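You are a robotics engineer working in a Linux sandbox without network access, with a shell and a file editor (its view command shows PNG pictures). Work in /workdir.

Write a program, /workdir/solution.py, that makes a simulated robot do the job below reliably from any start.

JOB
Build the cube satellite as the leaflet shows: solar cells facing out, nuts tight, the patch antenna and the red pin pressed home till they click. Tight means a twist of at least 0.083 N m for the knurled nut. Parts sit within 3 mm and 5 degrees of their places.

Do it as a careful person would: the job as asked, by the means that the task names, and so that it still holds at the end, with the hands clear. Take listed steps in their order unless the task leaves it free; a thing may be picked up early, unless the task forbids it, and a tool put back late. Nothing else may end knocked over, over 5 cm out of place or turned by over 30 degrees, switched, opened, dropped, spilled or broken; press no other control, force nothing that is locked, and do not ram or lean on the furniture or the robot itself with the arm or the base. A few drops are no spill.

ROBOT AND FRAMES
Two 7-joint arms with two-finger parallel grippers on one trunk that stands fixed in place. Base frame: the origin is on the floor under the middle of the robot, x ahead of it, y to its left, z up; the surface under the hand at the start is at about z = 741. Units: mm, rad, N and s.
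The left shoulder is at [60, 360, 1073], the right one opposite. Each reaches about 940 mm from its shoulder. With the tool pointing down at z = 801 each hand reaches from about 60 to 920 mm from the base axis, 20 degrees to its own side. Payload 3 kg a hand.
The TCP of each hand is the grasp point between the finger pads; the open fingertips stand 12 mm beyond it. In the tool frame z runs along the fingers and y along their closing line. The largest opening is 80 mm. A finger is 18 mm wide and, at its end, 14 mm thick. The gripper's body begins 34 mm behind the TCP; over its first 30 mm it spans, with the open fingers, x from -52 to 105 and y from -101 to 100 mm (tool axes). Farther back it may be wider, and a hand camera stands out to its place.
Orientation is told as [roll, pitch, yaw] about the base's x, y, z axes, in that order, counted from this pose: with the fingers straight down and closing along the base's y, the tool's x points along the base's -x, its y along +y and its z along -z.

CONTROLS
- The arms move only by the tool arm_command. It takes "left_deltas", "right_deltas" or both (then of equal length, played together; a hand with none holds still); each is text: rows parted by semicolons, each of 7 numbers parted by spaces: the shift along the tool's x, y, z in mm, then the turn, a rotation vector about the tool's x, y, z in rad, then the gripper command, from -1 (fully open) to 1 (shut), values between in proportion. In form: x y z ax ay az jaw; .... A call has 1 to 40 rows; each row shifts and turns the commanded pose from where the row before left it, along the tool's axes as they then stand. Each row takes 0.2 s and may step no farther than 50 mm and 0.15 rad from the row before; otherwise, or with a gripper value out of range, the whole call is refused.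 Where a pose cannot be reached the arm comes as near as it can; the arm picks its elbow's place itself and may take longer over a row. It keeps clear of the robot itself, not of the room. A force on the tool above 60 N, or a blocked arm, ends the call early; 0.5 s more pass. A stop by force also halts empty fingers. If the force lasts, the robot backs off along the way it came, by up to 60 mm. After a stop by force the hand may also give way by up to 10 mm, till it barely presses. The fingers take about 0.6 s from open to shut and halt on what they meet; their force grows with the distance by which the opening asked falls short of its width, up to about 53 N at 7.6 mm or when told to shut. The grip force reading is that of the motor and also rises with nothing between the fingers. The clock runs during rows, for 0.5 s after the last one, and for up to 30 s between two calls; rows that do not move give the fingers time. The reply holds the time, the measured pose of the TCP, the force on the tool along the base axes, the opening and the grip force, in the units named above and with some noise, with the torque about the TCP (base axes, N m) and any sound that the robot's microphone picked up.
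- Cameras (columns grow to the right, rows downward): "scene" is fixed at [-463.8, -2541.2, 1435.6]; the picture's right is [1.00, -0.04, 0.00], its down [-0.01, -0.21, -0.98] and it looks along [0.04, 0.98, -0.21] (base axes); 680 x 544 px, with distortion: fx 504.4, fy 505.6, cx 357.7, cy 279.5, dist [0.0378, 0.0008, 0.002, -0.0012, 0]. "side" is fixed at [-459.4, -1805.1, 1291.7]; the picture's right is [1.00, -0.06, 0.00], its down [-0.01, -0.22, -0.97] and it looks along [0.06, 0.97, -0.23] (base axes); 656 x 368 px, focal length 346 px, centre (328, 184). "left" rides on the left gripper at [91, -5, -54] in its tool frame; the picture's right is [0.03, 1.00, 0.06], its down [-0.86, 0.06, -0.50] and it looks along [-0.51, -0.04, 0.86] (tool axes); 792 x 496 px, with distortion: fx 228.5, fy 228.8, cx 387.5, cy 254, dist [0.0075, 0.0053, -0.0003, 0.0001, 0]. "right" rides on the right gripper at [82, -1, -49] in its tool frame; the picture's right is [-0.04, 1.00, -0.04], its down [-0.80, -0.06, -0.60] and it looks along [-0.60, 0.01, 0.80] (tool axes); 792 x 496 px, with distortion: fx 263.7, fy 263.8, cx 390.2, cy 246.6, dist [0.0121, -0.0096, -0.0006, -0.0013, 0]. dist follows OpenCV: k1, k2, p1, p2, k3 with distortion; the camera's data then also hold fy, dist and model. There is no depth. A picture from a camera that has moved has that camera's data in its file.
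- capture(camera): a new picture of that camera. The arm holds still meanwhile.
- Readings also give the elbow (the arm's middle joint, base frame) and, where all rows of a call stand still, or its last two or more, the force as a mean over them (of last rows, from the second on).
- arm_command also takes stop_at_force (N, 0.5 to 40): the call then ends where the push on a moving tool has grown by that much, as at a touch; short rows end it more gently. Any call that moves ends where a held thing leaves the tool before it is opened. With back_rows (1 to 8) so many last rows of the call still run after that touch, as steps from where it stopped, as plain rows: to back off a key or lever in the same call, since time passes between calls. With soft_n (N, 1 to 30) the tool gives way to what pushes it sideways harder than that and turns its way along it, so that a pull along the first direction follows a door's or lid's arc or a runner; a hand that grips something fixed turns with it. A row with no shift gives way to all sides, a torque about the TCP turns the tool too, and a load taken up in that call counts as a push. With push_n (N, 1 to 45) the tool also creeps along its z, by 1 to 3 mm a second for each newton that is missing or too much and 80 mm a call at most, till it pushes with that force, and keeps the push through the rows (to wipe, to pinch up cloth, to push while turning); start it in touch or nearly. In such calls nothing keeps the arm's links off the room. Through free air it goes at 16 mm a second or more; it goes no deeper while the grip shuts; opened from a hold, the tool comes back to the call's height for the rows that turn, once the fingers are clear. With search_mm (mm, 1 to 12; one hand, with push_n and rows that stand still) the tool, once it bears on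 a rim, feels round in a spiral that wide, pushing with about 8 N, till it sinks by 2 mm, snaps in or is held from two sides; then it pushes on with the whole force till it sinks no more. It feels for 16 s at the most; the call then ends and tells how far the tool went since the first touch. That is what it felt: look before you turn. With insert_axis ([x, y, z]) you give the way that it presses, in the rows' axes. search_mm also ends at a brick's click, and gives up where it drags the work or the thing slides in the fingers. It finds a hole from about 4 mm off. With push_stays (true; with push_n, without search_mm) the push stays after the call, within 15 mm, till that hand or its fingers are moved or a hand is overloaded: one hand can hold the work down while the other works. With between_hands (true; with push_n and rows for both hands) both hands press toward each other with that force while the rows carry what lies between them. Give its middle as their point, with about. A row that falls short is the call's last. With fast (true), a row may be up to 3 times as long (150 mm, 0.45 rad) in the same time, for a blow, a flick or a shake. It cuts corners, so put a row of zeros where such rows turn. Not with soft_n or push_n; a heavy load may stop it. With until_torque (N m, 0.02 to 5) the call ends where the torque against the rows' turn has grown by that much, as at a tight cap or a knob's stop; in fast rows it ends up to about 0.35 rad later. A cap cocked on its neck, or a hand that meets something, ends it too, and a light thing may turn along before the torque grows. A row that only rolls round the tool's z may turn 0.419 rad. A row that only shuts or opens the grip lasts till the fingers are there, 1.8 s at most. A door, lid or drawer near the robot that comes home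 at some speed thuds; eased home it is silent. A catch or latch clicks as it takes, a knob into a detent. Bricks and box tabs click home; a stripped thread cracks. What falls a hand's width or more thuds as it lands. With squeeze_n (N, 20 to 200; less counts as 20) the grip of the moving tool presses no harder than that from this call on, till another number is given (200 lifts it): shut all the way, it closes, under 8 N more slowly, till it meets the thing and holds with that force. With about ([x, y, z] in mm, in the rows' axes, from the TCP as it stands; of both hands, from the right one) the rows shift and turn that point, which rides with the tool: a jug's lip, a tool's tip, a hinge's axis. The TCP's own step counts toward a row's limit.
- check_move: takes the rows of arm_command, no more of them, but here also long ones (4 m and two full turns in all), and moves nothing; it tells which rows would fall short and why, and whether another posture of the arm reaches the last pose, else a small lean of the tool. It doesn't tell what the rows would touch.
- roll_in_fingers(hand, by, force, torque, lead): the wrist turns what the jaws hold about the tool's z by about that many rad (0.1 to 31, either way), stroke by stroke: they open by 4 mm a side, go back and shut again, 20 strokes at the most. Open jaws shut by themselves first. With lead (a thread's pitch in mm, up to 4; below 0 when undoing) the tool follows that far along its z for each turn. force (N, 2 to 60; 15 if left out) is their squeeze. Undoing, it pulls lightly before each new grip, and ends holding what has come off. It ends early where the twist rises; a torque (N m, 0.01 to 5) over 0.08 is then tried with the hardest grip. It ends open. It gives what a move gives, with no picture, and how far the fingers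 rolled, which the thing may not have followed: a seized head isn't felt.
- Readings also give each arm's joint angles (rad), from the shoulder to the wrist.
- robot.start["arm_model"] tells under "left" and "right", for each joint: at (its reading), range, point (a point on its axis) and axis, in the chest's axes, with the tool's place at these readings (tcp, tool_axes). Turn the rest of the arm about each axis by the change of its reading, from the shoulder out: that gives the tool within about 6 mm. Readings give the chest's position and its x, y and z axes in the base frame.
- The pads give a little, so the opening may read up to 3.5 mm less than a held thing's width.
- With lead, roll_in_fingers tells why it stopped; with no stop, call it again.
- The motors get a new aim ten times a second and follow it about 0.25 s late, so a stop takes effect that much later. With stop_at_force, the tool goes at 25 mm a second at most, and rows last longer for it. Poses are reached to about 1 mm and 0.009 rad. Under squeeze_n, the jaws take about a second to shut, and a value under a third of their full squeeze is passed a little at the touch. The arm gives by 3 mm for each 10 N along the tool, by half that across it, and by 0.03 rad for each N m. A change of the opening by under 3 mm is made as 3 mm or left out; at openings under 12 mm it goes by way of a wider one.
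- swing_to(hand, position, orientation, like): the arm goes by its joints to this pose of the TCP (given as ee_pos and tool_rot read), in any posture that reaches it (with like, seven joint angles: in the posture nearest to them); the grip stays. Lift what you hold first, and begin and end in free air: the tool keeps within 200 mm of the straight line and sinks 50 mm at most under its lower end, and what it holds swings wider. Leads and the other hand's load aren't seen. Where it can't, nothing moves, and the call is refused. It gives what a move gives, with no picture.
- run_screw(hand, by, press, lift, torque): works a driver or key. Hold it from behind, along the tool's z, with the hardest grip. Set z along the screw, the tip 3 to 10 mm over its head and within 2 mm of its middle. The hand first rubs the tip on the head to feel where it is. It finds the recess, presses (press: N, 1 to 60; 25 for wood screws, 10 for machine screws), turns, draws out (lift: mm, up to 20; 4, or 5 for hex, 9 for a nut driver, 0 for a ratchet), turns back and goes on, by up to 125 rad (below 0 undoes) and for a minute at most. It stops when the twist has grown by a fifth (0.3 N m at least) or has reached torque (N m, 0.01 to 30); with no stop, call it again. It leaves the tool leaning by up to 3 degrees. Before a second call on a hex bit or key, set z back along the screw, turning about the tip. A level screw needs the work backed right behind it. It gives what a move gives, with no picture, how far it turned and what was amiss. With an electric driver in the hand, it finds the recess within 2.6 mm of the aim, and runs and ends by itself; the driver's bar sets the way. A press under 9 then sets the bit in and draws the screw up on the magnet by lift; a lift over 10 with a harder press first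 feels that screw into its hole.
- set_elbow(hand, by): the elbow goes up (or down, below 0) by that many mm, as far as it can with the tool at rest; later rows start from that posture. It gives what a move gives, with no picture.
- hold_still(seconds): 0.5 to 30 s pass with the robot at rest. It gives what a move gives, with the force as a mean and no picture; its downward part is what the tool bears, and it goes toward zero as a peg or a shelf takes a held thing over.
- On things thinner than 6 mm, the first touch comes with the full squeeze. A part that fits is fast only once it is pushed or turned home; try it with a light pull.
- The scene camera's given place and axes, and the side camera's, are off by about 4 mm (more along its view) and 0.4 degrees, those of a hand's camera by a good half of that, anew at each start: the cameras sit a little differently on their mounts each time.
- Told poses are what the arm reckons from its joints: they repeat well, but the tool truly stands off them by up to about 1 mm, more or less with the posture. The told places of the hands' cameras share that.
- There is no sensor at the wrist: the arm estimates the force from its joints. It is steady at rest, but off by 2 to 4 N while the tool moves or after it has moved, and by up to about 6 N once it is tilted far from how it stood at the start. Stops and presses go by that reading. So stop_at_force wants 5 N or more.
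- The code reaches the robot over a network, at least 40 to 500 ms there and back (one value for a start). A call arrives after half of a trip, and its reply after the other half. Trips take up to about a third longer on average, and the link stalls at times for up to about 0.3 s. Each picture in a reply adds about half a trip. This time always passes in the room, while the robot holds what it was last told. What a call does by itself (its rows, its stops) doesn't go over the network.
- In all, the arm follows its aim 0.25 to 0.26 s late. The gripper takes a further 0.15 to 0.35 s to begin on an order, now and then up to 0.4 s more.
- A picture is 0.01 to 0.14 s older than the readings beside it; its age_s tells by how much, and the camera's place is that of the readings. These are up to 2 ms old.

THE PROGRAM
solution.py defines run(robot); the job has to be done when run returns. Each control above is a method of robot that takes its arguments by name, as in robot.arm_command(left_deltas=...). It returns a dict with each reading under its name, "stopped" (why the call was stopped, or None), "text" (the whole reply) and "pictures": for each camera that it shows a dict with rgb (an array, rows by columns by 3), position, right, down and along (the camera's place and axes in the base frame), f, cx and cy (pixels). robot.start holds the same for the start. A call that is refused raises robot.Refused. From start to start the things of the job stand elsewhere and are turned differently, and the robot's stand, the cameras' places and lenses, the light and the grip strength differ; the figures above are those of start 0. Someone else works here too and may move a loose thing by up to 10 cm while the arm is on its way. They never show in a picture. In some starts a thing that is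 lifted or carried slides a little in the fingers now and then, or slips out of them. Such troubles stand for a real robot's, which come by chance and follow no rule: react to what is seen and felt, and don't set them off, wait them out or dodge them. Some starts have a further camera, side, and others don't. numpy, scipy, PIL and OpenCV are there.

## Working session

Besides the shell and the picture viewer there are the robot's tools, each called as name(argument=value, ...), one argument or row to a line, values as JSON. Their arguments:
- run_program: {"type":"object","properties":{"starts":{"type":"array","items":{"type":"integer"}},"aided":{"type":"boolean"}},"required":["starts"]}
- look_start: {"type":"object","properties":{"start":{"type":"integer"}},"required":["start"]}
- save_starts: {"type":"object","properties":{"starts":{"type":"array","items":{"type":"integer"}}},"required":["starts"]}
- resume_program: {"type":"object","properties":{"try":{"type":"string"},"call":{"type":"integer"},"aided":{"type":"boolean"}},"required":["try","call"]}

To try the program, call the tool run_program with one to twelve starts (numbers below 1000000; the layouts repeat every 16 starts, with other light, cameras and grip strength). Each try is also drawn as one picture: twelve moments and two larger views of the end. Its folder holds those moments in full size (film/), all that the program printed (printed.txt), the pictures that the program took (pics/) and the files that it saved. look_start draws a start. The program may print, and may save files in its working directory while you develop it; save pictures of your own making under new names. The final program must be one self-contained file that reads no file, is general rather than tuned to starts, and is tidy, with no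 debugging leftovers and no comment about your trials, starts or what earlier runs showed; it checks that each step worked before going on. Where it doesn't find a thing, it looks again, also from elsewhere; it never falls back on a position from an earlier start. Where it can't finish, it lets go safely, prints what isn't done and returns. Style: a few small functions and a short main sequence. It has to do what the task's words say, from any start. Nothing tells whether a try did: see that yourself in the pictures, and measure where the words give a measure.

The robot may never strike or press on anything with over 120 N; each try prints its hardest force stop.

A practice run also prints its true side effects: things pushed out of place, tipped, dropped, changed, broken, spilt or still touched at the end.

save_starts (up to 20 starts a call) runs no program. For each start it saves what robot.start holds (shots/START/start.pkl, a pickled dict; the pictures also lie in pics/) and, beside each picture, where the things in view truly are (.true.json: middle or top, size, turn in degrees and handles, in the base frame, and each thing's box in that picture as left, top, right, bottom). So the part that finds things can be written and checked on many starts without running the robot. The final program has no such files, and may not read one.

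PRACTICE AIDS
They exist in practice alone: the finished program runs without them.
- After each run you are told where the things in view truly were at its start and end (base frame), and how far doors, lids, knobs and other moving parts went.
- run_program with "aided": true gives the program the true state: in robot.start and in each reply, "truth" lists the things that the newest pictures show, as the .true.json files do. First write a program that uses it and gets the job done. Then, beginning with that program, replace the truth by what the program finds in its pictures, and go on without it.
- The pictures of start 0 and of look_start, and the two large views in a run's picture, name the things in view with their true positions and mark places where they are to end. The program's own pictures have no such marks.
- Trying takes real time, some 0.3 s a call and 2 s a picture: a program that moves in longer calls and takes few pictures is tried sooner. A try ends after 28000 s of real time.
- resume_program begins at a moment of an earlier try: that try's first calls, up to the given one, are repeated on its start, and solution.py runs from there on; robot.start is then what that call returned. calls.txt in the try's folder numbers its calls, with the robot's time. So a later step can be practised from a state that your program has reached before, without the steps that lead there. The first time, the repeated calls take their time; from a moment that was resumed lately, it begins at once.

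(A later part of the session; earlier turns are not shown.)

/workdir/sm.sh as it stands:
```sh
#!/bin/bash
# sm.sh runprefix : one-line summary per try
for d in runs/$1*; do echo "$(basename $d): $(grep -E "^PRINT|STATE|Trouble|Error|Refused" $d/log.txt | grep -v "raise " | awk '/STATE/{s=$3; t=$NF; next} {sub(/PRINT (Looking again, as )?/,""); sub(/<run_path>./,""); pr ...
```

```bash
cd /workdir && cat src/h_plan.py
```

```text
# ---------------------------------------------------------------- the leaflet's steps, and how to take the parts

@dataclass(eq=False)
class Step:
    """seats: equally good end poses in the frame's axes. entry: how far above them the part first meets its guide.

    bite: how far it has to be led on from there before it may be let go.
    """
    kind: Kind
    seats: list
    entry: float
    bite: float = 11.0


def threaded(kind, z, x=0.0, y=0.0, bite=11.0):
    turns = min(kind.turns[1], 12)
    return Step(kind, [shift(x, y, z) @ spin(2 * np.pi * k / turns) for k in range(turns)], ROD_TIP - z, bite)


def storey(board, z):
    return [threaded(board, z), threaded(SPACER, z + 1.6, -33, 0), threaded(SPACER, z + 1.6, 33, 4)]


STACK = [*storey(BATTERY, 22), *storey(COMPUTER, 51.6), threaded(RADIO, 81.2)]
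WALLS = 4 * [Step(PANEL, [turn @ shift(0, -47.1, 16.1) for turn in QUARTERS], RAIL_TOP - 16.1)]
TOP = [threaded(DECK, 83.6), *(threaded(NUT, 114, x, y, 4) for x, y in RODS),
       Step(PIN, [shift(0, -36, 124.5) @ spin(2 * yaw) @ spin(np.pi / 2, Y) @ shift(z=-7) for yaw in ROUND], 17, 8.5),
       Step(PATCH, [shift(z=126.3) @ turn for turn in QUARTERS], 5.4, 3)]
STEPS = STACK + WALLS + TOP
GAP = 4.0


@dataclass
class Grip:
    """tool: the tool's pose in the part's axes. goal: the part's pose at the end."""
    arm: Arm
    part: Thing
    tool: np.ndarray
    width: float
    goal: np.ndarray
    cost: float

    @property
    def opening(self):
        return min(max(self.width + 2 * GAP, 12.5), 80)

    def skin(self, T):
        return self.arm.skin(T @ self.tool, self.opening)


@lru_cache
def holds(kind, scale):
    """The tool's poses in the axes of such a part, with the widths there and how awkward they are."""
    found = []
    for (x, y, tips, yaw, width), half, lean in product(kind.grips, (0, np.pi), np.radians(range(-45, 46, 9))):
        place = scale * np.array([x, y, tips]) + (12 * np.cos(lean) + 9 * abs(np.sin(lean))) * Z
        found.append((shift(*place) @ spin(yaw + half) @ spin(lean, Y) @ DOWN, scale * width,
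                      10 * abs(lean) + np.hypot(x, y) / 10 + (tips - kind.grips[0][2]) / 4))
    return [np.array(column) for column in zip(*found)]


def grips(arms, part, goals, slack):
    """The ways within reach to take the part and bring it to one of the goals, the easiest first."""
    tools, widths, awkward = holds(part.kind, part.scale)
    found = []
    for arm, goal in product(arms, goals):
        starts, ends = part.T @ tools, goal @ tools
        cost = (awkward + arm.strain(starts, slack) + arm.strain(ends, slack) + 10 * (1 + ends[:, 2, 2])
                + arm.wrist(starts)[0] / 1000)
        found += [Grip(arm, part, tools[i], widths[i], goal, cost[i])
                  for i in np.flatnonzero(np.isfinite(cost) & (ends[:, 2, 2] < -0.69))]
    return sorted(found, key=lambda grip: grip.cost)


def roomy_grips(bench, arms, part, goals, lift=0.0):
    """The grips with room for the hand, both at the part and that far above the goal."""
    others = bench.things(part)
    for grip in grips(arms, part, goals, bench.slack):
        if (bench.room_under(grip.skin(part.T), [part, *others], part) > 0.5
                and bench.room_under(grip.skin(grip.goal), others, bench.frame if lift else None) > -lift):
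            yield grip


def grip_for(bench, arms, step, parts=None):
    """The easiest grip by which the step can be done, or None."""
    seats = [seat for seat in step.seats if all(norm((seat - part.T)[:3, 3]) > 1 for part in bench.used)]
    lift = bench.scale * step.entry - step.bite - 4
    choices = [next(roomy_grips(bench, arms, part, [bench.place_of(seat @ inv(part.kind.fall)) for seat in seats], lift), None)
               for part in parts or bench.all_of(step.kind)]
    return min(filter(None, choices), key=lambda grip: grip.cost, default=None)


# ---------------------------------------------------------------- bringing things within reach

@contextmanager
def imagined(thing, T):
    thing.T, real = T, thing.T
    try:
        yield
    finally:
        thing.T = real


def soles(thing, poses):
    """For each of the poses, points that cover the thing's underside."""
    corners = thing.scale * thing.shape.corners
    sole = lattice(*np.linspace(corners.min(0), corners.max(0), 15).T[:2], [0])
    return sole @ poses[:, :3, :3].transpose(0, 2, 1) + poses[:, None, :3, 3]


def effort(thing, poses):
    return norm(soles(thing, poses) - soles(thing, thing.T[None])).mean(1)


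def shoulder_distances(arms, poses):
    return np.array([norm(poses[:, :2, 3] - arm.shoulder[:2]) for arm in arms])


def poses_on_mat(bench, thing, turns, pitch):
    """Poses of the thing all over the mat, turned from its own by these angles."""
    places = GRID[::pitch, ::pitch][bench.mat[::pitch, ::pitch]] + bench.table * Z
    poses = np.tile([spin(yaw_of(thing.T) + turn) for turn in np.radians(turns)], (len(places), 1, 1, 1))
    poses[..., :3, 3] = places[:, None]
    return poses.reshape(-1, 4, 4)


def free_poses(bench, arms, thing, blocked=False):
    """Poses within reach to put the thing down in, the roomy and near ones first."""
    poses = poses_on_mat(bench, thing, range(-180, 180, 45) if thing is not bench.frame else (-30, 0, 30), 25)
    poses = poses[(shoulder_distances(arms, poses).min(0) < 840) & (abs(poses[:, 1, 3]) < 590)]
    free = distance_to(footprint(bench.things(thing), 0) | (bench.ground > 0) | ~bench.mat | blocked)
    room = free[cells(soles(thing, poses))].min(1)
    cost = effort(thing, poses) + 4 * np.maximum(90 - room, 0) + 3 * np.maximum(shoulder_distances(arms, poses).min(0) - 740, 0)
    return poses[room > 10][cost[room > 10].argsort()][:500]


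def clearance(bench, grip):
    """How much room there is under the hand and the part on the level way to the goal."""
    way = between(grip.part.T, grip.goal, 13)
    if not all(np.isfinite(grip.arm.strain(T @ grip.tool)) for T in way):
        return -np.inf
    swept = np.vstack(soles(grip.part, way))
    points = [swept[~footprint([grip.part], 4)[cells(swept)]], *map(grip.skin, way)]
    return bench.room_under(np.vstack(points), bench.things(grip.part))


def drag_to(bench, arms, goal):
    """The grip by which the rack can be slid to the goal, or None."""
    return next((grip for grip in roomy_grips(bench, arms, bench.rack, [goal]) if clearance(bench, grip) > -1), None)


def can_take(bench, arms, thing):
    return any(roomy_grips(bench, arms, thing, [thing.T]))


def carry_to(bench, arms, thing, poses, useful=lambda: True):
    """The grip that brings the thing to the first of the poses in which it is useful."""
    for T in poses if can_take(bench, arms, thing) else []:
        with imagined(thing, T):
            if not useful() or (footprint([thing], 3) & footprint(bench.things(thing), 0)).any():
                continue
        for grip in roomy_grips(bench, arms, thing, [T]):
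            if np.isfinite(clearance(bench, grip)):
                return grip
    raise Trouble(f"there is no way to bring the {thing.kind.name} to a better place")


def regrip(bench, arms, step):
    """The grip that lays a part for the step where it can be taken as the step needs, or tips an upturned nut over."""
    if step.kind is PANEL or not bench.all_of(step.kind):
        raise Trouble(f"there is no {step.kind.name} to be taken")
    part = bench.all_of(step.kind)[0]
    if part.kind is UPTURNED_NUT:
        tipped = free_poses(bench, arms, part)[:150] @ pose(16 * Z, 1.1 * Y)
        return carry_to(bench, arms, part, [T @ quarter for T in tipped for quarter in QUARTERS])
    return carry_to(bench, arms, part, free_poses(bench, arms, part), lambda: grip_for(bench, arms, step, [part]))


def lane_to(rack, goal):
    return footprint([replace(rack, T=T) for T in between(rack.T, goal, 13)], 0)


def rack_goals(bench, arms):
    """Poses to which the rack can be slid so that its panels are in reach."""
    rack, goals = bench.rack, []
    free = distance_to((bench.ground > 0) | ~bench.mat) + 10 * footprint([rack], 2)
    poses = np.concatenate([[rack.T], poses_on_mat(bench, rack, range(-72, 73, 12), 7)])
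    for slot in SLOTS[bench.built_in(PANEL):]:
        far = shoulder_distances(arms, poses @ shift(*rack.scale * slot[:3, 3])).min(0)
        poses = poses[far < np.where(effort(rack, poses) > 0, 778, 788)]
    for T in poses[effort(rack, poses).argsort()]:
        way = between(rack.T, T, 13)
        if free[cells(soles(rack, way))].min() > 6 and all(effort(replace(rack, T=T), old[None]) > 25 for old in goals):
            goals.append(T)
            if len(goals) == 60:
                break
    return goals


def arrangements(bench, arms):
    """Stands for the frame that both arms reach, each with a goal for the rack; the likely best first."""
    frame, rack = bench.frame, bench.rack
    stands = np.concatenate([[frame.T], poses_on_mat(bench, frame, range(-45, 45, 15), 5)])
    stands = stands[shoulder_distances(arms, stands).max(0) < 780]
    under, moved = cells(soles(frame, stands)), effort(frame, stands)
    parts = distance_to(footprint(bench.things(frame, rack), 0))
    base = (np.maximum(shoulder_distances(arms, stands).max(0) - 725, 0) ** 2 / 100 + 0.01 * moved + 6 * (moved > 0)
            + 0.05 * np.maximum(90 - parts[under].min(1), 0))
    plans = []
    for T in rack_goals(bench, arms):
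        lane = lane_to(rack, T)
        room = distance_to(lane | (bench.ground > 0) | ~bench.mat)[under].min(1)
        cost = base + 150 / (room + 0.1) + 0.03 * effort(rack, T[None]) + 8 * (np.minimum(parts[under].min(1), parts[lane].min()) < 10)
        for _ in range(4):
            stand = stands[cost.argmin()]
            repeats = sum(norm((stand - plan[1])[:3, 3]) < 30 for plan in plans)
            plans.append((cost.min() + repeats, stand, T))
            cost[norm((stands - stand)[:, :3, 3]) < 45] = np.inf
    return sorted(plans, key=lambda plan: plan[0])


def rearranging(bench, arms, stand, goal):
    """Yields the grips, one after the other, that bring the frame to the stand and the rack to its goal."""
    frame, rack, wary = bench.frame, bench.rack, replace(bench, slack=SLACK)
    lane = lane_to(rack, goal)
    needed = lane | footprint([replace(frame, T=stand)], 0)

    def handy(frame_at=stand, rack_at=goal):
        early = any(step.kind is part.kind for step in STACK)
        with imagined(frame, frame_at), imagined(rack, rack_at if early else rack.T):
            return can_take(wary, arms, part)

    def frame_aside(useful):
        return carry_to(bench, arms, frame, [stand, *free_poses(bench, arms, frame, lane)], useful)

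    for part in bench.things(frame, rack):
        if (footprint([part], 10) & needed).any() or (not handy() and handy(np.eye(4), rack.T)):
            if not handy(frame.T, rack.T):
                yield frame_aside(lambda: can_take(wary, arms, part))
            yield carry_to(bench, arms, part, free_poses(bench, arms, part, needed), handy)
    for tolerance in 1, 5, 8:
        if effort(rack, goal[None]) > tolerance:
            if (footprint([frame], 3) & lane).any() or not drag_to(bench, arms, goal):
                yield frame_aside(lambda: drag_to(wary, arms, goal))
            yield drag_to(bench, arms, goal)
    if effort(frame, stand[None]) > 6:
        yield carry_to(bench, arms, frame, [stand])


def tidying(bench, arms):
    """Yields the grips that bring the rack back to where it stood."""
    if effort(bench.rack, bench.rack_home[None]) > 15:
        yield from rearranging(bench, arms, bench.frame.T, bench.rack_home)


def rehearse(bench, arms, stand, goal):
    """How hard the rest of the job would be with this arrangement."""
    bench, cost = bench.draft(), 0.0
    for nut in bench.all_of(NUT):
        nut.kind = NUT
    try:
        for grip in rearranging(bench, arms, stand, goal):
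            far = effort(grip.part, grip.goal[None])[0] / 100 - clearance(bench, grip) / 5
            grip.part.T, cost = grip.goal, cost + 3 + far * (grip.part.kind is FRAME)
        for step in STEPS[len(bench.used):]:
            if step.kind is PANEL:
                bench.single_out_panel()
            for grip in tidying(bench, arms) if step.kind is DECK else []:
                grip.part.T, cost = grip.goal, cost + 20 * (grip.part is not bench.rack)
            if not grip_for(bench, arms, step):
                grip = regrip(bench, arms, step)
                grip.part.T, cost = grip.goal, cost + 3 + grip.cost
            grip = grip_for(bench, arms, step)
            bench.build_in(grip.part, bench.seat_at(grip.goal))
            cost += grip.cost
    except Trouble:
        return 1e4 - 100 * len(bench.used)
    return cost


def best_arrangement(bench, arms):
    plans, costs = arrangements(bench, arms)[:30], []
    for cost, *plan in plans:
        if sum(one < 1e3 for one in costs) == 10 or cost + 3 * (len(STEPS) - len(bench.used)) > min(costs, default=np.inf):
            break
        costs.append(cost + rehearse(bench, arms, *plan))
    if not costs:
        raise Trouble("there is no room for the frame and the rack within reach")
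    return plans[np.argmin(costs)][1:]
```

```bash
cd /workdir && cat src/i_job.py; cat x/m9.py x/m15.py x/log.py
```

```text
# ---------------------------------------------------------------- the job

STROKE, NIP = 1.4, 0.25
FUNNEL = 3.5  # depth of the mouth of the pin's socket; below it the pin wants a firm push


class Builder:
    def __init__(self, robot):
        self.robot, self.bench, self.grip, self.seat, self.done = robot, Bench(), None, None, 0
        self.arms = [Arm(robot, side) for side in ("left", "right")]

    def park(self, arm):
        home = shift(420, 480 * arm.sign, 1080) @ DOWN
        if arm.aim[2, 3] < 950:
            arm.move(arm.within_reach(shift(z=1000 - arm.aim[2, 3]) @ arm.aim))
        if norm((arm.aim - home)[:3, 3]) > 5:
            arm.move(home)
        if norm((arm.T - home)[:3, 3]) > 20 or arm.twisted:
            arm.swing(home)

    def travel(self, arm, goal):
        """Up, over everything on the table and down to the goal, with the other arm out of the way."""
        self.park(self.arms[arm is self.arms[0]])
        if arm.twisted and not arm.load:
            self.park(arm)
        points = np.vstack([hand_skin(80)] + ([arm.load.at(arm.load.shape.corners)] if arm.load else []))
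        hang = max(-(points @ T[2, :3]).min() for T in (arm.aim, goal))
        height = self.bench.table + 160 + hang
        tops = [arm.within_reach(shift(z=height - T[2, 3]) @ T) for T in (arm.aim, goal) if T[2, 3] < height]
        arm.move(*tops, goal)
        if norm((arm.T - goal)[:3, 3]) > 8:
            arm.settle(goal)

    def overview(self, arm, aside=0.0):
        views = []
        for y, distance in (350, 340), (70, 360):
            self.travel(arm, arm.within_reach(arm.facing(np.array([725, y * arm.sign + aside, 741]), distance, lean=0.33)))
            views.append(arm.look())
        return views

    def circle(self, arm):
        """Views of the frame from several sides."""
        views, middle = [], self.bench.frame.at(60 * Z)
        ahead = np.arctan2(*(middle - arm.shoulder)[1::-1])
        for yaw, lean, distance in (0, 0.45, 240), (-1.2, 0, 230), (0, 0, 230), (1.2, 0, 230), (0, -0.35, 290):
            T = arm.facing(middle, distance, ahead + yaw, lean)
            self.travel(arm, arm.within_reach(shift(z=max(self.bench.table + 180 - T[2, 3], 0)) @ T))
            views.append(arm.look())
        return views

    def find_frame(self):
        """Looks over the table till the frame is found; returns the views."""
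        views = [[arm.view_of(self.robot.start)] for arm in self.arms]
        for aside in 0, 70, -70:
            for arm, own in zip(self.arms, views):
                own += self.overview(arm, aside)
            if any(self.bench.find_frame(own) for own in views):
                return sum(views, [])
        raise Failure("the frame is not to be seen")

    def calibrate(self):
        """Corrects the cameras' places, the table's height and the kit's scale on views of the frame."""
        bench, rounds = self.bench, []
        for arm in self.arms[::-1]:
            around = self.circle(arm)
            rounds.append((around, fit(bench.frame, around, (5, 5, 8, 1e-4, 1e-4, 0.05, 0.02), FAR + 3 * NEAR,
                                       lens_spread=(2.5, 0.005))))
        bench.table, scale = np.mean([(frame.T[2, 3], frame.scale) for _, frame in rounds], 0)
        for around, frame in rounds:
            frame.T[2, 3], frame.scale = bench.table, scale
            bench.frame = fit(frame, around, (2, 2, 1e-3, 1e-4, 1e-4, 0.02, 1e-5), 2 * NEAR, lens_spread=(2.5, 0.005))

    def check_kit(self):
        for kind in LOOSE_KINDS:
            if self.bench.missing(kind):
                raise Trouble(f"a {kind.name} is not to be seen")

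    def survey(self):
        views = self.find_frame()
        self.calibrate()
        self.bench.find_loose(views)
        with suppress(Failure):
            self.persist(self.check_kit)
        self.bench.map_trays()
        self.bench.rack_home = self.bench.rack.T

    def look_around(self, aside):
        """Finds everything anew that is not in a hand."""
        bench = self.bench
        views = [view for arm in self.arms for view in self.overview(arm, aside)]
        bench.find_frame_again(views)
        bench.find_loose(views, [self.grip.part for arm in self.arms if arm.load])

    def persist(self, action, *arguments):
        """Tries the action a few times, with a look around from somewhere else after each trouble."""
        for aside in 0, 40, -60, 140, -160, 10:
            try:
                if aside:
                    self.look_around(aside)
                return action(*arguments)
            except Trouble as trouble:
                print("Trouble:", trouble)
        raise Failure("the troubles do not end")

    def follow(self, thing, view, least=SEEN):
        """Updates the thing's pose from a new view."""
        others, spread = self.bench.things(thing), STANDING if thing.kind is FRAME else FLAT
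        best = best_of(fit(thing, [view], spread, rounds, others) for rounds in (NEAR, FAR))
        if thing.kind in (FRAME, RACK) and best.support < 0.55:
            turned = [replace(thing, T=thing.T @ spin(turn)) for turn in np.radians(range(-20, 21, 5))]
            best = best_of([best, *(fit(one, [view], FLAT, WIDE, others) for one in turned)])
        if best.support < least:
            raise Trouble(f"the {thing.kind.name} is not where it was expected")
        thing.T = best.T

    def take(self, grip):
        arm, part = grip.arm, grip.part
        arm.opening = min(grip.width + 30, 80)
        self.travel(arm, shift(z=45) @ part.T @ grip.tool)
        if part.kind is not PANEL:
            self.follow(part, arm.look())
        arm.opening = grip.opening
        arm.settle(shift(z=25) @ part.T @ grip.tool)
        if arm.touch(-25 * Z, 10) > 1.5:
            raise Trouble(f"the fingers met something at the {part.kind.name}")
        held = inv(arm.T) @ part.T
        held[1, 3] -= (held @ grip.tool)[1, 3]
        least = max(min(width for *_, width in part.kind.grips) * part.scale - 4, 0.2)
        if not least < arm.grip(0, squeeze_n=200) < grip.width + 2:
            self.let_go(grip)
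            raise Trouble(f"the {part.kind.name} is not in the fingers")
        self.grip, arm.load, arm.clicked = grip, replace(part, T=held), False

    def let_go(self, grip):
        arm = grip.arm
        arm.load = None
        arm.grip(grip.opening)
        arm.move(shift(z=50) @ arm.aim)
        arm.grip(80)

    def put_back(self):
        """Lays the load down where it was taken."""
        grip = self.grip
        self.travel(grip.arm, shift(z=30) @ grip.part.T @ grip.tool)
        grip.arm.touch(-30 * Z, 10)
        self.let_go(grip)

    def relocate(self, grip):
        """Slides the rack, or carries anything else low over the table, to the grip's goal."""
        if not grip:
            raise Trouble("the rack cannot be slid as planned")
        arm, part = grip.arm, grip.part
        self.take(grip)
        lift = 0 if part.kind is RACK else 12 + part.shape.radius / 3 - max(clearance(self.bench, grip), -140)
        with suppress(Trouble):
            arm.move(*(shift(z=lift) @ T @ inv(arm.load.T) for T in between(part.T, grip.goal, 13)), stride=20)
        if arm.load and lift:
            arm.touch((grip.goal - arm.aim @ arm.load.T)[2, 3] * Z, 25 if part.kind is FRAME else 10)
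        part.T = grip.goal
        self.let_go(grip)
        self.follow(part, arm.look())

    def arrange(self):
        """Brings the frame and the panels within reach."""
        for grip in rearranging(self.bench, self.arms, *best_arrangement(self.bench, self.arms)):
            self.relocate(grip)

    def put_rack_back(self):
        try:
            self.persist(lambda: [self.relocate(grip) for grip in tidying(self.bench, self.arms)])
        except Failure:
            print("Not done: putting the rack back")

    def next_panel(self):
        """Looks at the foremost panel in the rack from its front, and notes how it stands and faces in its slot."""
        bench, rack, draft = self.bench, self.bench.rack, self.bench.draft()
        draft.single_out_panel()
        if not grip_for(replace(draft, slack=1), self.arms, WALLS[0]):
            self.arrange()
        middle = rack.at(SLOTS[bench.built_in(PANEL)][:3, 3] + 80 * Z)
        arm = min(self.arms, key=lambda one: norm(one.shoulder - middle))
        self.travel(arm, arm.within_reach(arm.facing(middle, 150, yaw_of(rack.T) + ACROSS)))
        view = arm.look()
        self.follow(rack, view)
        bench.single_out_panel()
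        panel = bench.loose.pop()
        face = view.sample(view.pixels(panel.at(lattice((-20, 0, 20), [0], (60, 70, 80))))[None])[0]
        facing = QUARTERS[2 * int(green(*face.T).mean() > 0.5)]
        bench.loose.append(best_of(
            fit(replace(panel, T=panel.T @ shift(x) @ spin(lean, X) @ facing), [view],
                (2, 0.5, 0.3, 0.02, 1e-4, 0.01, 1e-5), NEAR, bench.things(), panel.T[:3, :3])
            for x, lean in product((-3, -1.5, 0, 1.5, 3), (-0.025, 0, 0.025))))
        if bench.loose[-1].support < SEEN:
            raise Trouble("the solar panel is not in its slot")

    def watch(self, arm):
        """A view of the arm's load from the side, by the other hand's camera, whose place is set right on the frame."""
        other, frame, hand = self.arms[arm is self.arms[0]], self.bench.frame, Thing(hand_shape(arm.width), arm.T)
        ahead = np.arctan2(*(frame.T[:3, 3] - other.shoulder)[1::-1])

        def merit(T):
            eye = hand.local((T @ other.mount)[:3, 3])
            hidden = hand.shape.hides(arm.load.at(arm.load.shape.edges[:, :3]), eye).mean()
            gap = norm(other.skin(T, 80)[::9] - arm.skin(arm.T, 0)[::9, None]).min()
            return (1.2 - hidden) * abs(unit(eye)[1]) * min(gap / 60 - 0.7, 1) - other.strain(T)

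        other.move(max((other.facing(frame.at(140 * Z), 345, ahead - other.sign * turn, -0.7)
                        for turn in (-0.1, 0.3, 0.7, 1.1, 1.5)), key=merit))
        view = other.look()
        self.park(other)
        view.lens = view.lens.copy()
        view.others.append(hand)
        fit(frame, [view], np.full(7, 1e-6), lens_spread=(2, 0.004))
        return view

    def inspect(self, arm, doubtful):
        """Sees where the frame is and how the load sits in the fingers, in which it may have slid."""
        view, load = arm.look(), arm.load
        tool, axes = view.tool, view.tool[:3, :3]

        def best_slid(views):
            return best_of(fit(replace(load, T=shift(z=-sunk) @ tool @ spin(tilt, Y) @ load.T), views,
                               (1, 0.7, 3, 0.02, 0.04, 0.02, 1e-5), FAR[1:], axes=axes)
                           for sunk, tilt in product((0, 3, 6, 9), (-0.07, 0, 0.07)))

        def firm(views):
            return fit(replace(load, T=tool @ load.T), views, (1, 1, 0.3, 0.005, 0.005, 0.02, 1e-5), FAR[1:], axes=axes)

        seen = firm([view])
        view.others.append(seen)
        self.follow(self.bench.frame, view, 0.3)
        view.others.pop()
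        if doubtful or seen.support < 0.55 or best_slid([view]).support > seen.support + 0.08:
            views = [view, self.watch(arm)]
            seen, slid = firm(views), best_slid(views)
            if slid.support > seen.support + (0.04 if load.shape.radius > 25 else 0.15):
                seen = slid
        load.T = inv(tool) @ seen.T

    def lead_in(self, step):
        """Brings the load onto its rods or into its slot, as far as the hand has room; returns the way that is left."""
        grip, arm, bench, entry = self.grip, self.grip.arm, self.bench, self.bench.scale * step.entry

        def tool_at(lift):
            return shift(z=lift) @ bench.place_of(self.seat) @ inv(arm.load.T)

        self.travel(arm, tool_at(entry + 20))
        across = unit(arm.T[:3, 1] * [1, 1, 0])
        along = 1.4 * np.cross(across, Z)
        for attempt, aside in enumerate([0 * Z, 0 * Z, along, -along, across, -across]):
            self.inspect(arm, attempt == 1 or (attempt == 0 and step.kind is PANEL))
            arm.settle(shift(*aside) @ tool_at(entry + 8))
            lowest = max(3 - bench.room_under(arm.skin(tool_at(0), grip.opening), bench.things(grip.part)), -1)
            left = lowest + arm.touch((lowest - entry - 8) * Z, 12, 1 if step.kind is PIN else 45)
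            if step.kind is PIN and left < entry - FUNNEL:
                arm.touch(-25 * Z, 28, 2)
                left = (arm.T - tool_at(0))[2, 3]
            if left < entry - step.bite or arm.clicked:
                return left
            arm.move(tool_at(entry + 20))
        if step.kind is not PANEL:
            self.put_back()
        raise Trouble(f"the {step.kind.name} does not go in")

    def upright(self, arm, point, yaws):
        """The tool with its fingertips at a point of the frame, in the yaw that leaves the last joint most play."""
        poses = [shift(z=12) @ self.bench.place_of(pose(point, yaw * Z)) @ DOWN for yaw in yaws]
        return min(poses, key=lambda T: abs(arm.wrist(T)[1]))

    @contextmanager
    def at_nut(self, arm, rod):
        """Has the fingers on the nut, where a stroke begins. Strokes may move the frame, so it is looked at first."""
        yaws = np.arctan2(rod[1], rod[0]) + np.array([0, np.pi])
        above_nut = self.upright(arm, rod + 50 * Z, yaws) @ spin(-STROKE / 2)
        arm.opening = 21
        self.travel(arm, above_nut)
        self.follow(self.bench.frame, arm.look())
        start = self.upright(arm, rod + 10.7 * Z, yaws) @ spin(-STROKE / 2)
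        arm.settle(shift(z=16) @ start)
        try:
            if arm.touch(-16 * Z, 10) > 1.5 or arm.grip(0, squeeze_n=20) < 10:
                raise Trouble("the nut is not on its rod")
            yield start
        finally:
            arm.grip(21)
            arm.move(shift(z=39) @ arm.aim)

    def screw_on(self, arm, rod):
        """Turns the nut down in strokes short enough to keep the fingers off the deck's disc, and nips it up."""
        for batch in range(13):
            with self.at_nut(arm, rod) as start:
                if batch > 3 and all(arm.feels_tight(start, 5 * batch) for _ in range(2)):
                    arm.send([0, shift(z=6), REST, *5 * [spin(NIP / 5)], REST, shift(z=-6), REST], squeeze_n=200)
                    return arm.track(start @ spin(NIP))
                arm.send(4 * [0, *4 * [spin(STROKE / 4)], 21, *4 * [spin(-STROKE / 4)]], squeeze_n=20)
        raise Failure("the nut does not get tight")

    def press(self, arm, part, forces=()):
        """Presses on the part with shut fingers, with these forces till it clicks; returns how high it stood.

        The arm gives way outwards under a push, so the push is aimed a little inwards.
        """
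        corners = apply(self.seat, part.shape.corners)
        T = self.upright(arm, [*corners.mean(0)[:2], corners[:, 2].max()], ACROSS * np.arange(0.5, 4))
        T = shift(z=max(6 - self.bench.room_under(arm.skin(T, 0), [self.bench.frame]), 0)) @ T
        arm.opening = 0
        self.travel(arm, shift(z=60) @ T)
        arm.settle(shift(z=60) @ T)
        left = arm.touch(-65 * Z, 8) - 5
        for force in forces:
            if not arm.clicked:
                arm.touch(30 * (0.16 * unit(arm.shoulder - T[:3, 3]) - Z), force)
                arm.settle(shift(z=arm.T[2, 3] - T[2, 3] + 3) @ T)
        arm.move(shift(z=60) @ T)
        arm.grip(80)
        return left

    def looks_seated(self, arm, part):
        view, place = arm.look(), self.bench.place_of(self.seat)
        seen = fit(replace(part, T=place), [view], (1, 1, 3, 0.01, 0.01, 0.02, 1e-5), others=[self.bench.frame])
        return seen.support > SEEN and (seen.T - place)[2, 3] < 4

    def fetch(self, step):
        """Takes a part for the step, and notes the seat that it is to have."""
        bench = self.bench
        if step.kind is PANEL:
            self.next_panel()
        if not grip_for(bench, self.arms, step):
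            self.relocate(regrip(bench, self.arms, step))
        grip = grip_for(bench, self.arms, step)
        if not grip:
            raise Trouble(f"there is no way to take the {step.kind.name}")
        self.seat = bench.seat_at(grip.goal)
        self.take(grip)

    def put_in(self, step):
        if not any(arm.load for arm in self.arms):
            self.fetch(step)
        left = self.lead_in(step)
        self.let_go(self.grip)
        return left

    def mount(self, step):
        left = self.persist(self.put_in, step)
        arm, part = self.grip.arm, self.grip.part
        if step.kind in (PIN, PATCH):
            if not arm.clicked:
                self.press(arm, part, (15, 28, 40, 40))
            if not arm.clicked:
                raise Failure(f"the {step.kind.name} does not click")
        elif left > 3 and step.kind is not NUT and not (step in STACK and self.looks_seated(arm, part)):
            if self.press(arm, part) > 3:
                raise Failure(f"the {step.kind.name} is stuck on its way down")
        self.bench.build_in(part, self.seat)
        if step.kind is NUT:
            self.persist(self.screw_on, arm, self.seat[:3, 3])
        self.done += 1

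    def finish(self):
        """Lays down what is still held, takes the hands clear and tells what is not done."""
        for arm in sorted(self.arms, key=lambda one: not one.load):
            with suppress(Trouble, self.robot.Refused):
                if arm.load:
                    self.put_back()
            with suppress(Trouble, self.robot.Refused):
                self.park(arm)
        for step in STEPS[self.done:]:
            print("Not done:", step.kind.name)


def run(robot):
    builder = Builder(robot)
    try:
        builder.survey()
        builder.persist(builder.arrange)
        for step in STACK + WALLS:
            builder.mount(step)
        builder.put_rack_back()
        for step in TOP:
            builder.mount(step)
    except (Trouble, Failure, robot.Refused) as reason:
        print("Stopped:", reason)
    builder.finish()
FAST=False
if FAST: Builder.screw_on=lambda b,arm,step: None
_print=print
def print(*a): say('PRINT',*a)
def main(b):
    B=b.bench
    try:
        if not STATE:
            b.survey(); say('table',B.table,'size',B.scale*130,[a.lens[:3,3] for a in b.arms],[(t.kind.name[:4],int(100*t.support)) for t in B.loose]); keep(b,'survey')
        if not B.used: b.persist(b.arrange); keep(b,'arranged')
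        for i,step in list(enumerate(STEPS))[len(B.used):]:
            if step.kind is DECK: b.put_rack_back(); keep(b,'rack')
            b.mount(step); truth(step.kind.name[-3:],'frame'); keep(b,'step%d'%i)
        print('done'); _print('done')
    except (Trouble,Failure) as e: print('STOPPED',e); _print('STOPPED',e)
    b.finish()
FAST=True
if FAST: Builder.screw_on=lambda b,arm,step: None
_print=print
def print(*a): say('PRINT',*a)
def upset(b):
    B=b.bench
    def lay(parts):
        for h,part in product((6,11,16,22),parts):
            try: g=carry_to(B,b.arms,part,free_poses(B,b.arms,part)[:120]@pose(h*Z,1.1*Y))
            except Trouble: continue
            try: b.relocate(g)
            except Trouble as t: say('upset',t)
            return
        say('upset impossible')
    def look(): b.look_around(10); say('kinds',[(t.kind.name[:3],t.kind in FALLEN and 'F%d'%FALLEN.index(t.kind),int(100*t.support)) for t in B.loose])
    lay(B.all_of(NUT)); lay([t for t in B.all_of(NUT) if t.T[2,2]>.9]); lay(B.all_of(SPACER)); look()
    lay([t for t in B.loose if t.kind is LYING_NUT]); look()
    keep(b,'upset')
def main(b):
    B=b.bench
    try:
        if not STATE:
            b.survey(); say('table',B.table,'size',B.scale*130,[a.lens[:3,3] for a in b.arms],[(t.kind.name[:4],int(100*t.support)) for t in B.loose]); keep(b,'survey')
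        if not B.used: b.persist(b.arrange); keep(b,'arranged'); upset(b)
        for i,step in list(enumerate(STEPS))[len(B.used):]:
            if step.kind is DECK: b.put_rack_back(); keep(b,'rack')
            b.mount(step); truth(step.kind.name[-3:],'frame'); keep(b,'step%d'%i)
        print('done'); _print('done')
    except (Trouble,Failure) as e: print('STOPPED',e); _print('STOPPED',e)
    b.finish()
# ---- development wrapper: logs calls, views and fits; saves/restores state for resume
import pickle,base64,zlib,traceback,sys,time as _time
np.set_printoptions(suppress=True,precision=2,linewidth=200)
KINDS={k.name:k for k in(FRAME,PANEL,*LOOSE_KINDS)}|dict(enumerate(FALLEN))
LOG={'views':[],'fits':[]}; _out=[]; NCALL=[0]; TRUTH=[[]]
def say(*a): _out.append(' '.join(str(x) for x in a))
class Spy:
    def __init__(s,r): s.r=r; s.start=r.start; s.Refused=r.Refused
    def __getattr__(s,name):
        def call(**kw):
            r=getattr(s.r,name)(**kw); NCALL[0]+=1; s.last=r
            if r.get('truth'): TRUTH[0]=r['truth']
            if name!='capture':
                side=kw.get('hand') or('left' if 'left_deltas' in kw else 'right'); o={k:v for k,v in kw.items() if 'deltas' not in k and k!='hand'}
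                extra=[l for l in r['text'].split('\n') if l and not l.startswith(('left_','right_','time_s','chest','truth','left joints allow','right joints allow'))]
                say('#%d'%NCALL[0],side[0],name[:4],o or '',np.array(r[side+'_ee_pos']),'F',np.array(r[side+'_wrist_force']),'Tz',r[side+'_ft_torque'][2],'w',r[side+'_gripper_width'],r[side+'_finger_force'],'q%.1f,%.1f'%tuple(r[side+'_joint angles'][1:3]),' | '.join(extra)[:400].replace('the force on the tool changed by as much as was asked; the commanded pose now lies on the row\'s line, as far along as the tool got','FORCE'))
            return r
        return call
_view_of=Arm.view_of
def view_of(self,reply):
    v=_view_of(self,reply); v.id=len(LOG['views']); p=dict(reply['pictures'][self.side]); p['rgb']=cv2.imencode('.jpg',np.ascontiguousarray(p['rgb'][...,::-1]),[cv2.IMWRITE_JPEG_QUALITY,96,cv2.IMWRITE_JPEG_SAMPLING_FACTOR,cv2.IMWRITE_JPEG_SAMPLING_FACTOR_444])[1]
    LOG['views'].append(dict(pic=p,side=self.side,tool=v.tool,width=self.width,call=NCALL[0],truth=reply.get('truth'),lens=self.lens)); say('#%d'%NCALL[0],'view',v.id,self.side); return v
Arm.view_of=view_of
_fit=fit
def pack(t): return dict(kind=FALLEN.index(t.kind) if t.kind in FALLEN else t.kind.name if t.kind else None,T=t.T.copy(),scale=t.scale,support=t.support,shape=None if t.kind and t.shape is t.kind.shape else(t.shape.edges,t.shape.boxes))
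def unpack(d):
    k=KINDS.get(d['kind']); s=Shape()
    if d['shape'] is None: s=k.shape
    else: s.edges,s.boxes=d['shape']
    return Thing(s,d['T'],d['scale'],k,d['support'])
def fit(thing,views,*a,**kw):
    r=_fit(thing,views,*a,**kw); f=sys._getframe(1)
    while f.f_code.co_name.startswith(('<','best_of')): f=f.f_back
    who=f.f_code.co_name
    if not who.startswith(('find','sightings')):
        e=inv(thing.T)@r.T; LOG['fits'].append(dict(who=who,given=pack(thing),thing=pack(r),views=[v.id for v in views],others=[pack(t) for t in views[-1].others[1:]]))
        say('   fit',len(LOG['fits'])-1,who,r.kind.name if r.kind else '',[v.id for v in views],'sup %.2f'%r.support,'at',r.T[:3,3],'%.1f'%np.degrees(yaw_of(r.T)),'moved',e[:3,3],np.degrees(turn_of(e)))
    return r
Arm.call_number=NCALL
STATES={}
def keep(b,label):
    B=b.bench; d={k:v for k,v in B.__dict__.items() if k not in('frame','loose','used')}
    if d.get('ground') is not None: d['ground']=d['ground'].astype(np.int16)
    STATES[NCALL[0]]=zlib.compress(pickle.dumps(dict(label=label,frame=pack(B.frame),loose=[pack(t) for t in B.loose],used=[pack(t) for t in B.used],rest=d,own={k:v for k,v in b.__dict__.items() if k not in('robot','bench','arms','grip')},arms=[{k:getattr(a,k) for k in('lens','aim','mount','opening')} for a in b.arms])))
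    say('=== STATE',label,'call',NCALL[0],'t',b.arms[0].reply['time_s'],b.arms[1].reply['time_s'],'real %.0f'%(_time.time()-_T0))
def begin(robot):
    robot=Spy(robot)
    if not STATE: return Builder(robot)
    NCALL[0],s=min(((c,pickle.loads(zlib.decompress(base64.b64decode(z)))) for c,z in STATE),key=lambda x:sum(norm(a['aim'][:3,3]-robot.start[k+'_ee_pos']) for a,k in zip(x[1]['arms'],('left','right'))))
    robot.start=dict(robot.start,pictures={k:dict(rgb=np.zeros((8,8,3),np.uint8),position=Z,right=X,down=Y,along=Z,f=1,cx=0,cy=0) for k in('left','right')})
    b=Builder(robot); B=b.bench; B.frame=unpack(s['frame']); B.table=B.frame.T[2,3]; B.__dict__.update(s['rest']); B.loose=[unpack(t) for t in s['loose']]; B.used=[Thing(KINDS[k].shape,np.eye(4),1,KINDS[k]) if isinstance(k,str) else unpack(k) for k in s['used']]; b.__dict__.update(s.get('own',{}))
    for a,d in zip(b.arms,s['arms']): a.__dict__.update(d)
    return b
def truth(*names):
    for t in TRUTH[0]:
        if any(n in t['name'] for n in names): say('   true',t['name'],t['centre'],t['yaw'],t['tilt'],t['foot_top_z'])
_T0=_time.time()
def run(robot):
    try: main(begin(robot))
    except Exception: say(traceback.format_exc()[-900:]); _print(_out[-1][-200:])
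    open('log.txt','w').write('\n'.join(_out)+'\n'); pickle.dump(LOG,open('log.pkl','wb')); pickle.dump(STATES,open('states.pkl','wb'))
```

```bash
cd /workdir && cp -r src src_ctx9 && ls runs | tail -8 && ls runs/037_start58* && ./sm.sh 037 && grep -n "^table\|^kinds\|PRINT" runs/037_start58*/log.txt | cut -c1-600; cat dev.py; cat ov.py
```

```text
035_start45
035_start54
035_start55
036_start55
037_start55
037_start57
037_start58
037_start59
calls.txt
film
film.png
log.pkl
log.txt
pics
printed.txt
solution.py
states.pkl
037_start55: [upset] Trouble: the battery board is not where it was expected; [step13] Trouble: the knurled nut is not where it was expected; [step13] Trouble: the knurled nut is not where it was expected; [step14] Trouble: the knurled nut is not where it was expected; [step14] Trouble: the knurled nut is not where it was expected; [step14] Trouble: the knurled nut is not where it was expected; [step14] Trouble: the knurled nut i
037_start57: [step1] Trouble: a thing slipped from the fingers; [step4] Trouble: there is no spacer bar to be taken; [step4] Trouble: there is no spacer bar to be taken; [step4] Trouble: there is no spacer bar to be taken; [step4] Trouble: there is no spacer bar to be taken; [step4] Trouble: there is no spacer bar to be taken; [step4] Trouble: there is no spacer bar to be taken; [step4] STOPPED the troubles do not end; [step4] No
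037_start58: [] Trouble: a red pin is not to be seen; [] Trouble: a red pin is not to be seen; [step15] Trouble: there is no way to bring the red pin to a better place; [step15] Trouble: there is no way to bring the red pin to a better place; [step15] Trouble: there is no way to bring the red pin to a better place; [step15] Trouble: there is no way to bring the red pin to a better place; [step15] Trouble: there is no way to bring
037_start59: [step6] Trouble: the rack is not to be seen; [step7] Trouble: a thing slipped from the fingers; [step8] Trouble: a thing slipped from the fingers; [step13] Trouble: the knurled nut is not where it was expected; [step13] Trouble: the knurled nut is not where it was expected; [step13] Trouble: the knurled nut is not where it was expected; [step13] Trouble: the knurled nut is not where it was expected; [step13] Trouble:
39:PRINT Trouble: a red pin is not to be seen
49:PRINT Trouble: a red pin is not to be seen
60:table 732.4658079774931 size 128.83731825153302 [array([ 2.27, -1.43, -4.18]), array([ 0.59, -0.82,  1.98])] [('rack', 70), ('ante', 58), ('radi', 64), ('batt', 62), ('comp', 66), ('patc', 59), ('knur', 72), ('knur', 72), ('knur', 71), ('knur', 69), ('spac', 55), ('spac', 55), ('spac', 54), ('spac', 51), ('red ', 55)]
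155:kinds [('rac', False, 75), ('ant', False, 63), ('rad', False, 70), ('bat', False, 67), ('com', False, 73), ('pat', False, 57), ('knu', False, 73), ('knu', False, 73), ('knu', 'F1', 49), ('knu', 'F1', 56), ('spa', False, 67), ('spa', False, 54), ('spa', False, 52), ('spa', 'F2', 60), ('red', False, 56)]
173:kinds [('rac', False, 80), ('ant', False, 65), ('rad', False, 72), ('bat', False, 65), ('com', False, 75), ('pat', False, 58), ('knu', False, 76), ('knu', False, 74), ('knu', 'F1', 53), ('knu', 'F1', 46), ('spa', False, 62), ('spa', False, 54), ('spa', 'F2', 60), ('spa', False, 50), ('red', False, 52)]
970:PRINT Trouble: there is no way to bring the red pin to a better place
984:PRINT Trouble: there is no way to bring the red pin to a better place
995:PRINT Trouble: there is no way to bring the red pin to a better place
1006:PRINT Trouble: there is no way to bring the red pin to a better place
1017:PRINT Trouble: there is no way to bring the red pin to a better place
1028:PRINT Trouble: there is no way to bring the red pin to a better place
1029:PRINT STOPPED the troubles do not end
1031:PRINT Not done: red pin
1032:PRINT Not done: patch antenna
import glob,pickle,json,sys,os
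for _f in sorted(glob.glob('/workdir/src/*.py')): exec(compile(open(_f).read(),_f,'exec'))
np.set_printoptions(suppress=True,precision=3,linewidth=200)
from vis0 import loadp,save,grid
def told_tool(r,side):
    T=shift(*r[side+'_ee_pos']); T[:3,:3]=Rotation.from_euler('xyz',r[side+'_tool_rot']).as_matrix(); return T@DOWN
def mount_of(start,side):
    return inv(told_tool(start,side))@View(start['pictures'][side],np.eye(4)).told
def mkview(f,lens,mount,opening=80):
    v=View(loadp(f),lens); v.others=[Thing(hand_shape(opening),v.told@inv(mount))]; return v
def overlay(v,things,z=3,size=None,marks=True):
    uvs=[v.outline(t,[o for o in things if o is not t]) for t in things]
    al=np.vstack([u[1] for u in uvs])
    if len(al)==0: return np.zeros((size or 100,size or 100,3),np.uint8)
    c=(al.min(0)+al.max(0))/2; h=(al.max(0)-al.min(0)).max()/2+8
    if size: z=size/(2*h)
    n=int(round(2*h*z)); M=np.array([[-z,0,(c[0]+h)*z],[0,-z,(c[1]+h)*z]])
    im=cv2.warpAffine(np.ascontiguousarray(v.rgb),M,(size or n,size or n),flags=cv2.INTER_CUBIC)
    for _,uv,nr in uvs:
        if not len(uv) or not marks: continue
        o,w=v.edges_near(uv,nr,1.5)
        for p,a,b in zip(uv@M[:,:2].T+M[:,2],o,w):
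            cv2.circle(im,(int(p[0]*8),int(p[1]*8)),8,(0,255,0) if abs(a)<.8 and b>.4 else (255,0,0),-1,cv2.LINE_AA,3)
    return im
def ortho(v,T,xs,ys,z,res,gridmm=10):
    u,w=np.meshgrid(np.arange(xs[0],xs[1],1/res),np.arange(ys[1],ys[0],-1/res))
    uv=v.pixels(apply(T,np.stack([u,w,u*0+z],-1))).astype(np.float32)
    im=cv2.remap(np.ascontiguousarray(v.rgb),uv[...,0],uv[...,1],cv2.INTER_CUBIC)
    if gridmm:
        for x in np.arange(np.ceil(xs[0]/gridmm)*gridmm,xs[1],gridmm):
            for y in np.arange(np.ceil(ys[0]/gridmm)*gridmm,ys[1],gridmm):
                cv2.drawMarker(im,(int(round((x-xs[0])*res)),int(round((ys[1]-y)*res))),(255,0,0) if x or y else (255,255,0),0,4)
    return im
def load(n):
    d=pickle.load(open(glob.glob(f'/workdir/runs/00[89]_start{n}/data.pkl')[0],'rb'))
    d['lens']={s:np.eye(4) for s in('left','right')}; d['V']={}
    for k,p in d['pics'].items():
        s=k.split('_')[0]; v=View(p,d['lens'][s]); v.tool=v.told@inv(d['mount'][s]); v.others=[Thing(hand_shape(80),v.tool)]; d['V'][k]=v
    d['get']=lambda name:[t for t in d['truth'] if name in t['name']]
    return d
STARTS=[17,18,19,20,21,22,23,24,25,27,28,29,30,31]
def tpose(t): return shift(*t['centre'][:2],t['foot_top_z'][0])@spin(np.radians(t['yaw']))
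KINDS={k.name:k for k in(FRAME,PANEL,*LOOSE_KINDS)}|dict(enumerate(FALLEN))
def pack(t): return dict(kind=FALLEN.index(t.kind) if t.kind in FALLEN else t.kind.name if t.kind else None,T=t.T.copy(),scale=t.scale,support=t.support,shape=None if t.kind and t.shape is t.kind.shape else(t.shape.edges,t.shape.boxes))
def unpack(d):
    k=KINDS.get(d['kind']); s=Shape()
    if d['shape'] is None: s=k.shape
    else: s.edges,s.boxes=d['shape']
    return Thing(s,d['T'].copy(),d['scale'],k,d['support'])
def fake_arms():
    out=[]
    for side,sg in(('left',1),('right',-1)):
        a=Arm.__new__(Arm); a.side,a.sign,a.shoulder=side,sg,np.array([60,360.*sg,1073]); out.append(a)
    return out
def cached_bench(n):
    s=pickle.load(open('/workdir/benches.pkl','rb'))[n]; B=Bench(); B.bare,B.mat=s['bare'],s['mat']; B.frame=unpack(s['frame']); B.table=B.frame.T[2,3]; B.frame.shape=frame_shape(); B.loose=[unpack(t) for t in s['loose']]; B.map_trays(); B.rack.shape=rack_shape(0); B.rack_home=B.rack.T; return B
def runlog(prefix):
    L=pickle.load(open(glob.glob(f'/workdir/runs/{prefix}*/log.pkl')[0],'rb')); cache={}
    def view(i):
        if i not in cache:
            d=L['views'][i]; p=dict(d['pic']); p['rgb']=cv2.imdecode(p['rgb'],1)[...,::-1]; v=View(p,d['lens']); v.tool=d['tool']; v.others=[Thing(hand_shape(d['width']),v.tool)]; v.id=i; v.truth=d['truth']; v.side=d['side']; v.call=d['call']; cache[i]=v
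        return cache[i]
    L['view']=view; return L
def crop(v,point,r,size=380):
    c=v.pixels(np.array([point],float))[0]; h=r*v.focal[0]/norm(v.T[:3,3]-point); z=size/2/h
    return cv2.warpAffine(np.ascontiguousarray(v.rgb),np.array([[-z,0,(c[0]+h)*z],[0,-z,(c[1]+h)*z]]),(size,size),flags=cv2.INTER_CUBIC)
def fk(side,q,n=0):
    m=pickle.load(open(f'/workdir/shots/{n}/start.pkl','rb'))['arm_model'][side]; T=shift(z=1073); out=[]
    for a,a0,p,ax in zip(q,m['at'],m['point'],m['axis']):
        out.append((apply(T,p),T[:3,:3]@ax)); T=T@shift(*p)@spin(a-a0,unit(np.array(ax)))@shift(*-np.array(p))
    return out,apply(T,m['tcp'])
def state(run,label):
    import zlib
    for call,z in pickle.load(open(glob.glob(f'/workdir/runs/{run}*/states.pkl')[0],'rb')).items():
        s=pickle.loads(zlib.decompress(z))
        if s['label']==label:
            B=Bench(); B.frame=unpack(s['frame']); B.__dict__.update(s['rest']); B.loose=[unpack(t) for t in s['loose']]; B.used=[unpack(t) for t in s['used']]; return B
def why(B,A,st,p,n=10):
    goals=[B.place_of(seat) for seat in st.seats if all(norm((seat-q.T)[:3,3])>1 for q in B.used)]
    print(p.kind.name,p.T[:3,3].round(),round(np.degrees(yaw_of(p.T))),shoulder_distances(A,p.T[None]).T.round(),'frame',B.frame.T[:2,3].round(),shoulder_distances(A,np.array(goals[:1])).T.round())
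    for g in grips(A,p,goals,0)[:n]:
        print('  ',g.arm.side,round(g.width),g.tool[:3,2].round(2),round(g.cost,1),min((round(float(B.room_under(g.skin(p.T),[t] if t else [])),1),t.kind.name[:4] if t else '') for t in B.things()+[None]),round(float(B.room_under(g.skin(g.goal),B.things(p))),1))
def mark(v,pt,r,pts,size=380):
    im=crop(v,pt,r,size); c=v.pixels(np.array([pt],float))[0]; h=r*v.focal[0]/norm(v.T[:3,3]-pt); z=size/2/h
    for p in v.pixels(pts): cv2.circle(im,(int((c[0]+h-p[0])*z),int((c[1]+h-p[1])*z)),1,(0,255,0),-1)
    return im
from dev import *
# ov.py RUN size cols items ; item = fit index (overlay) | vN (whole view) | cN (fit, no marks)
L=runlog(sys.argv[1]); n=int(sys.argv[2]); ims=[]
for a in sys.argv[4:]:
    if a[0]=='v': im=L['view'](int(a[1:])).rgb[::-1,::-1]; h,w=im.shape[:2]; ims.append(cv2.resize(im[:,(w-h)//2:(w+h)//2],(n,n))); continue
    f=L['fits'][int(a.lstrip('c'))]; v=L['view'](f['views'][-1]); v.others=v.others[:1]+[unpack(o) for o in f['others']]; ims.append(overlay(v,[unpack(f['thing'])],size=n,marks=a[0]!='c'))
save('v/t.png',grid(ims,int(sys.argv[3])))
```

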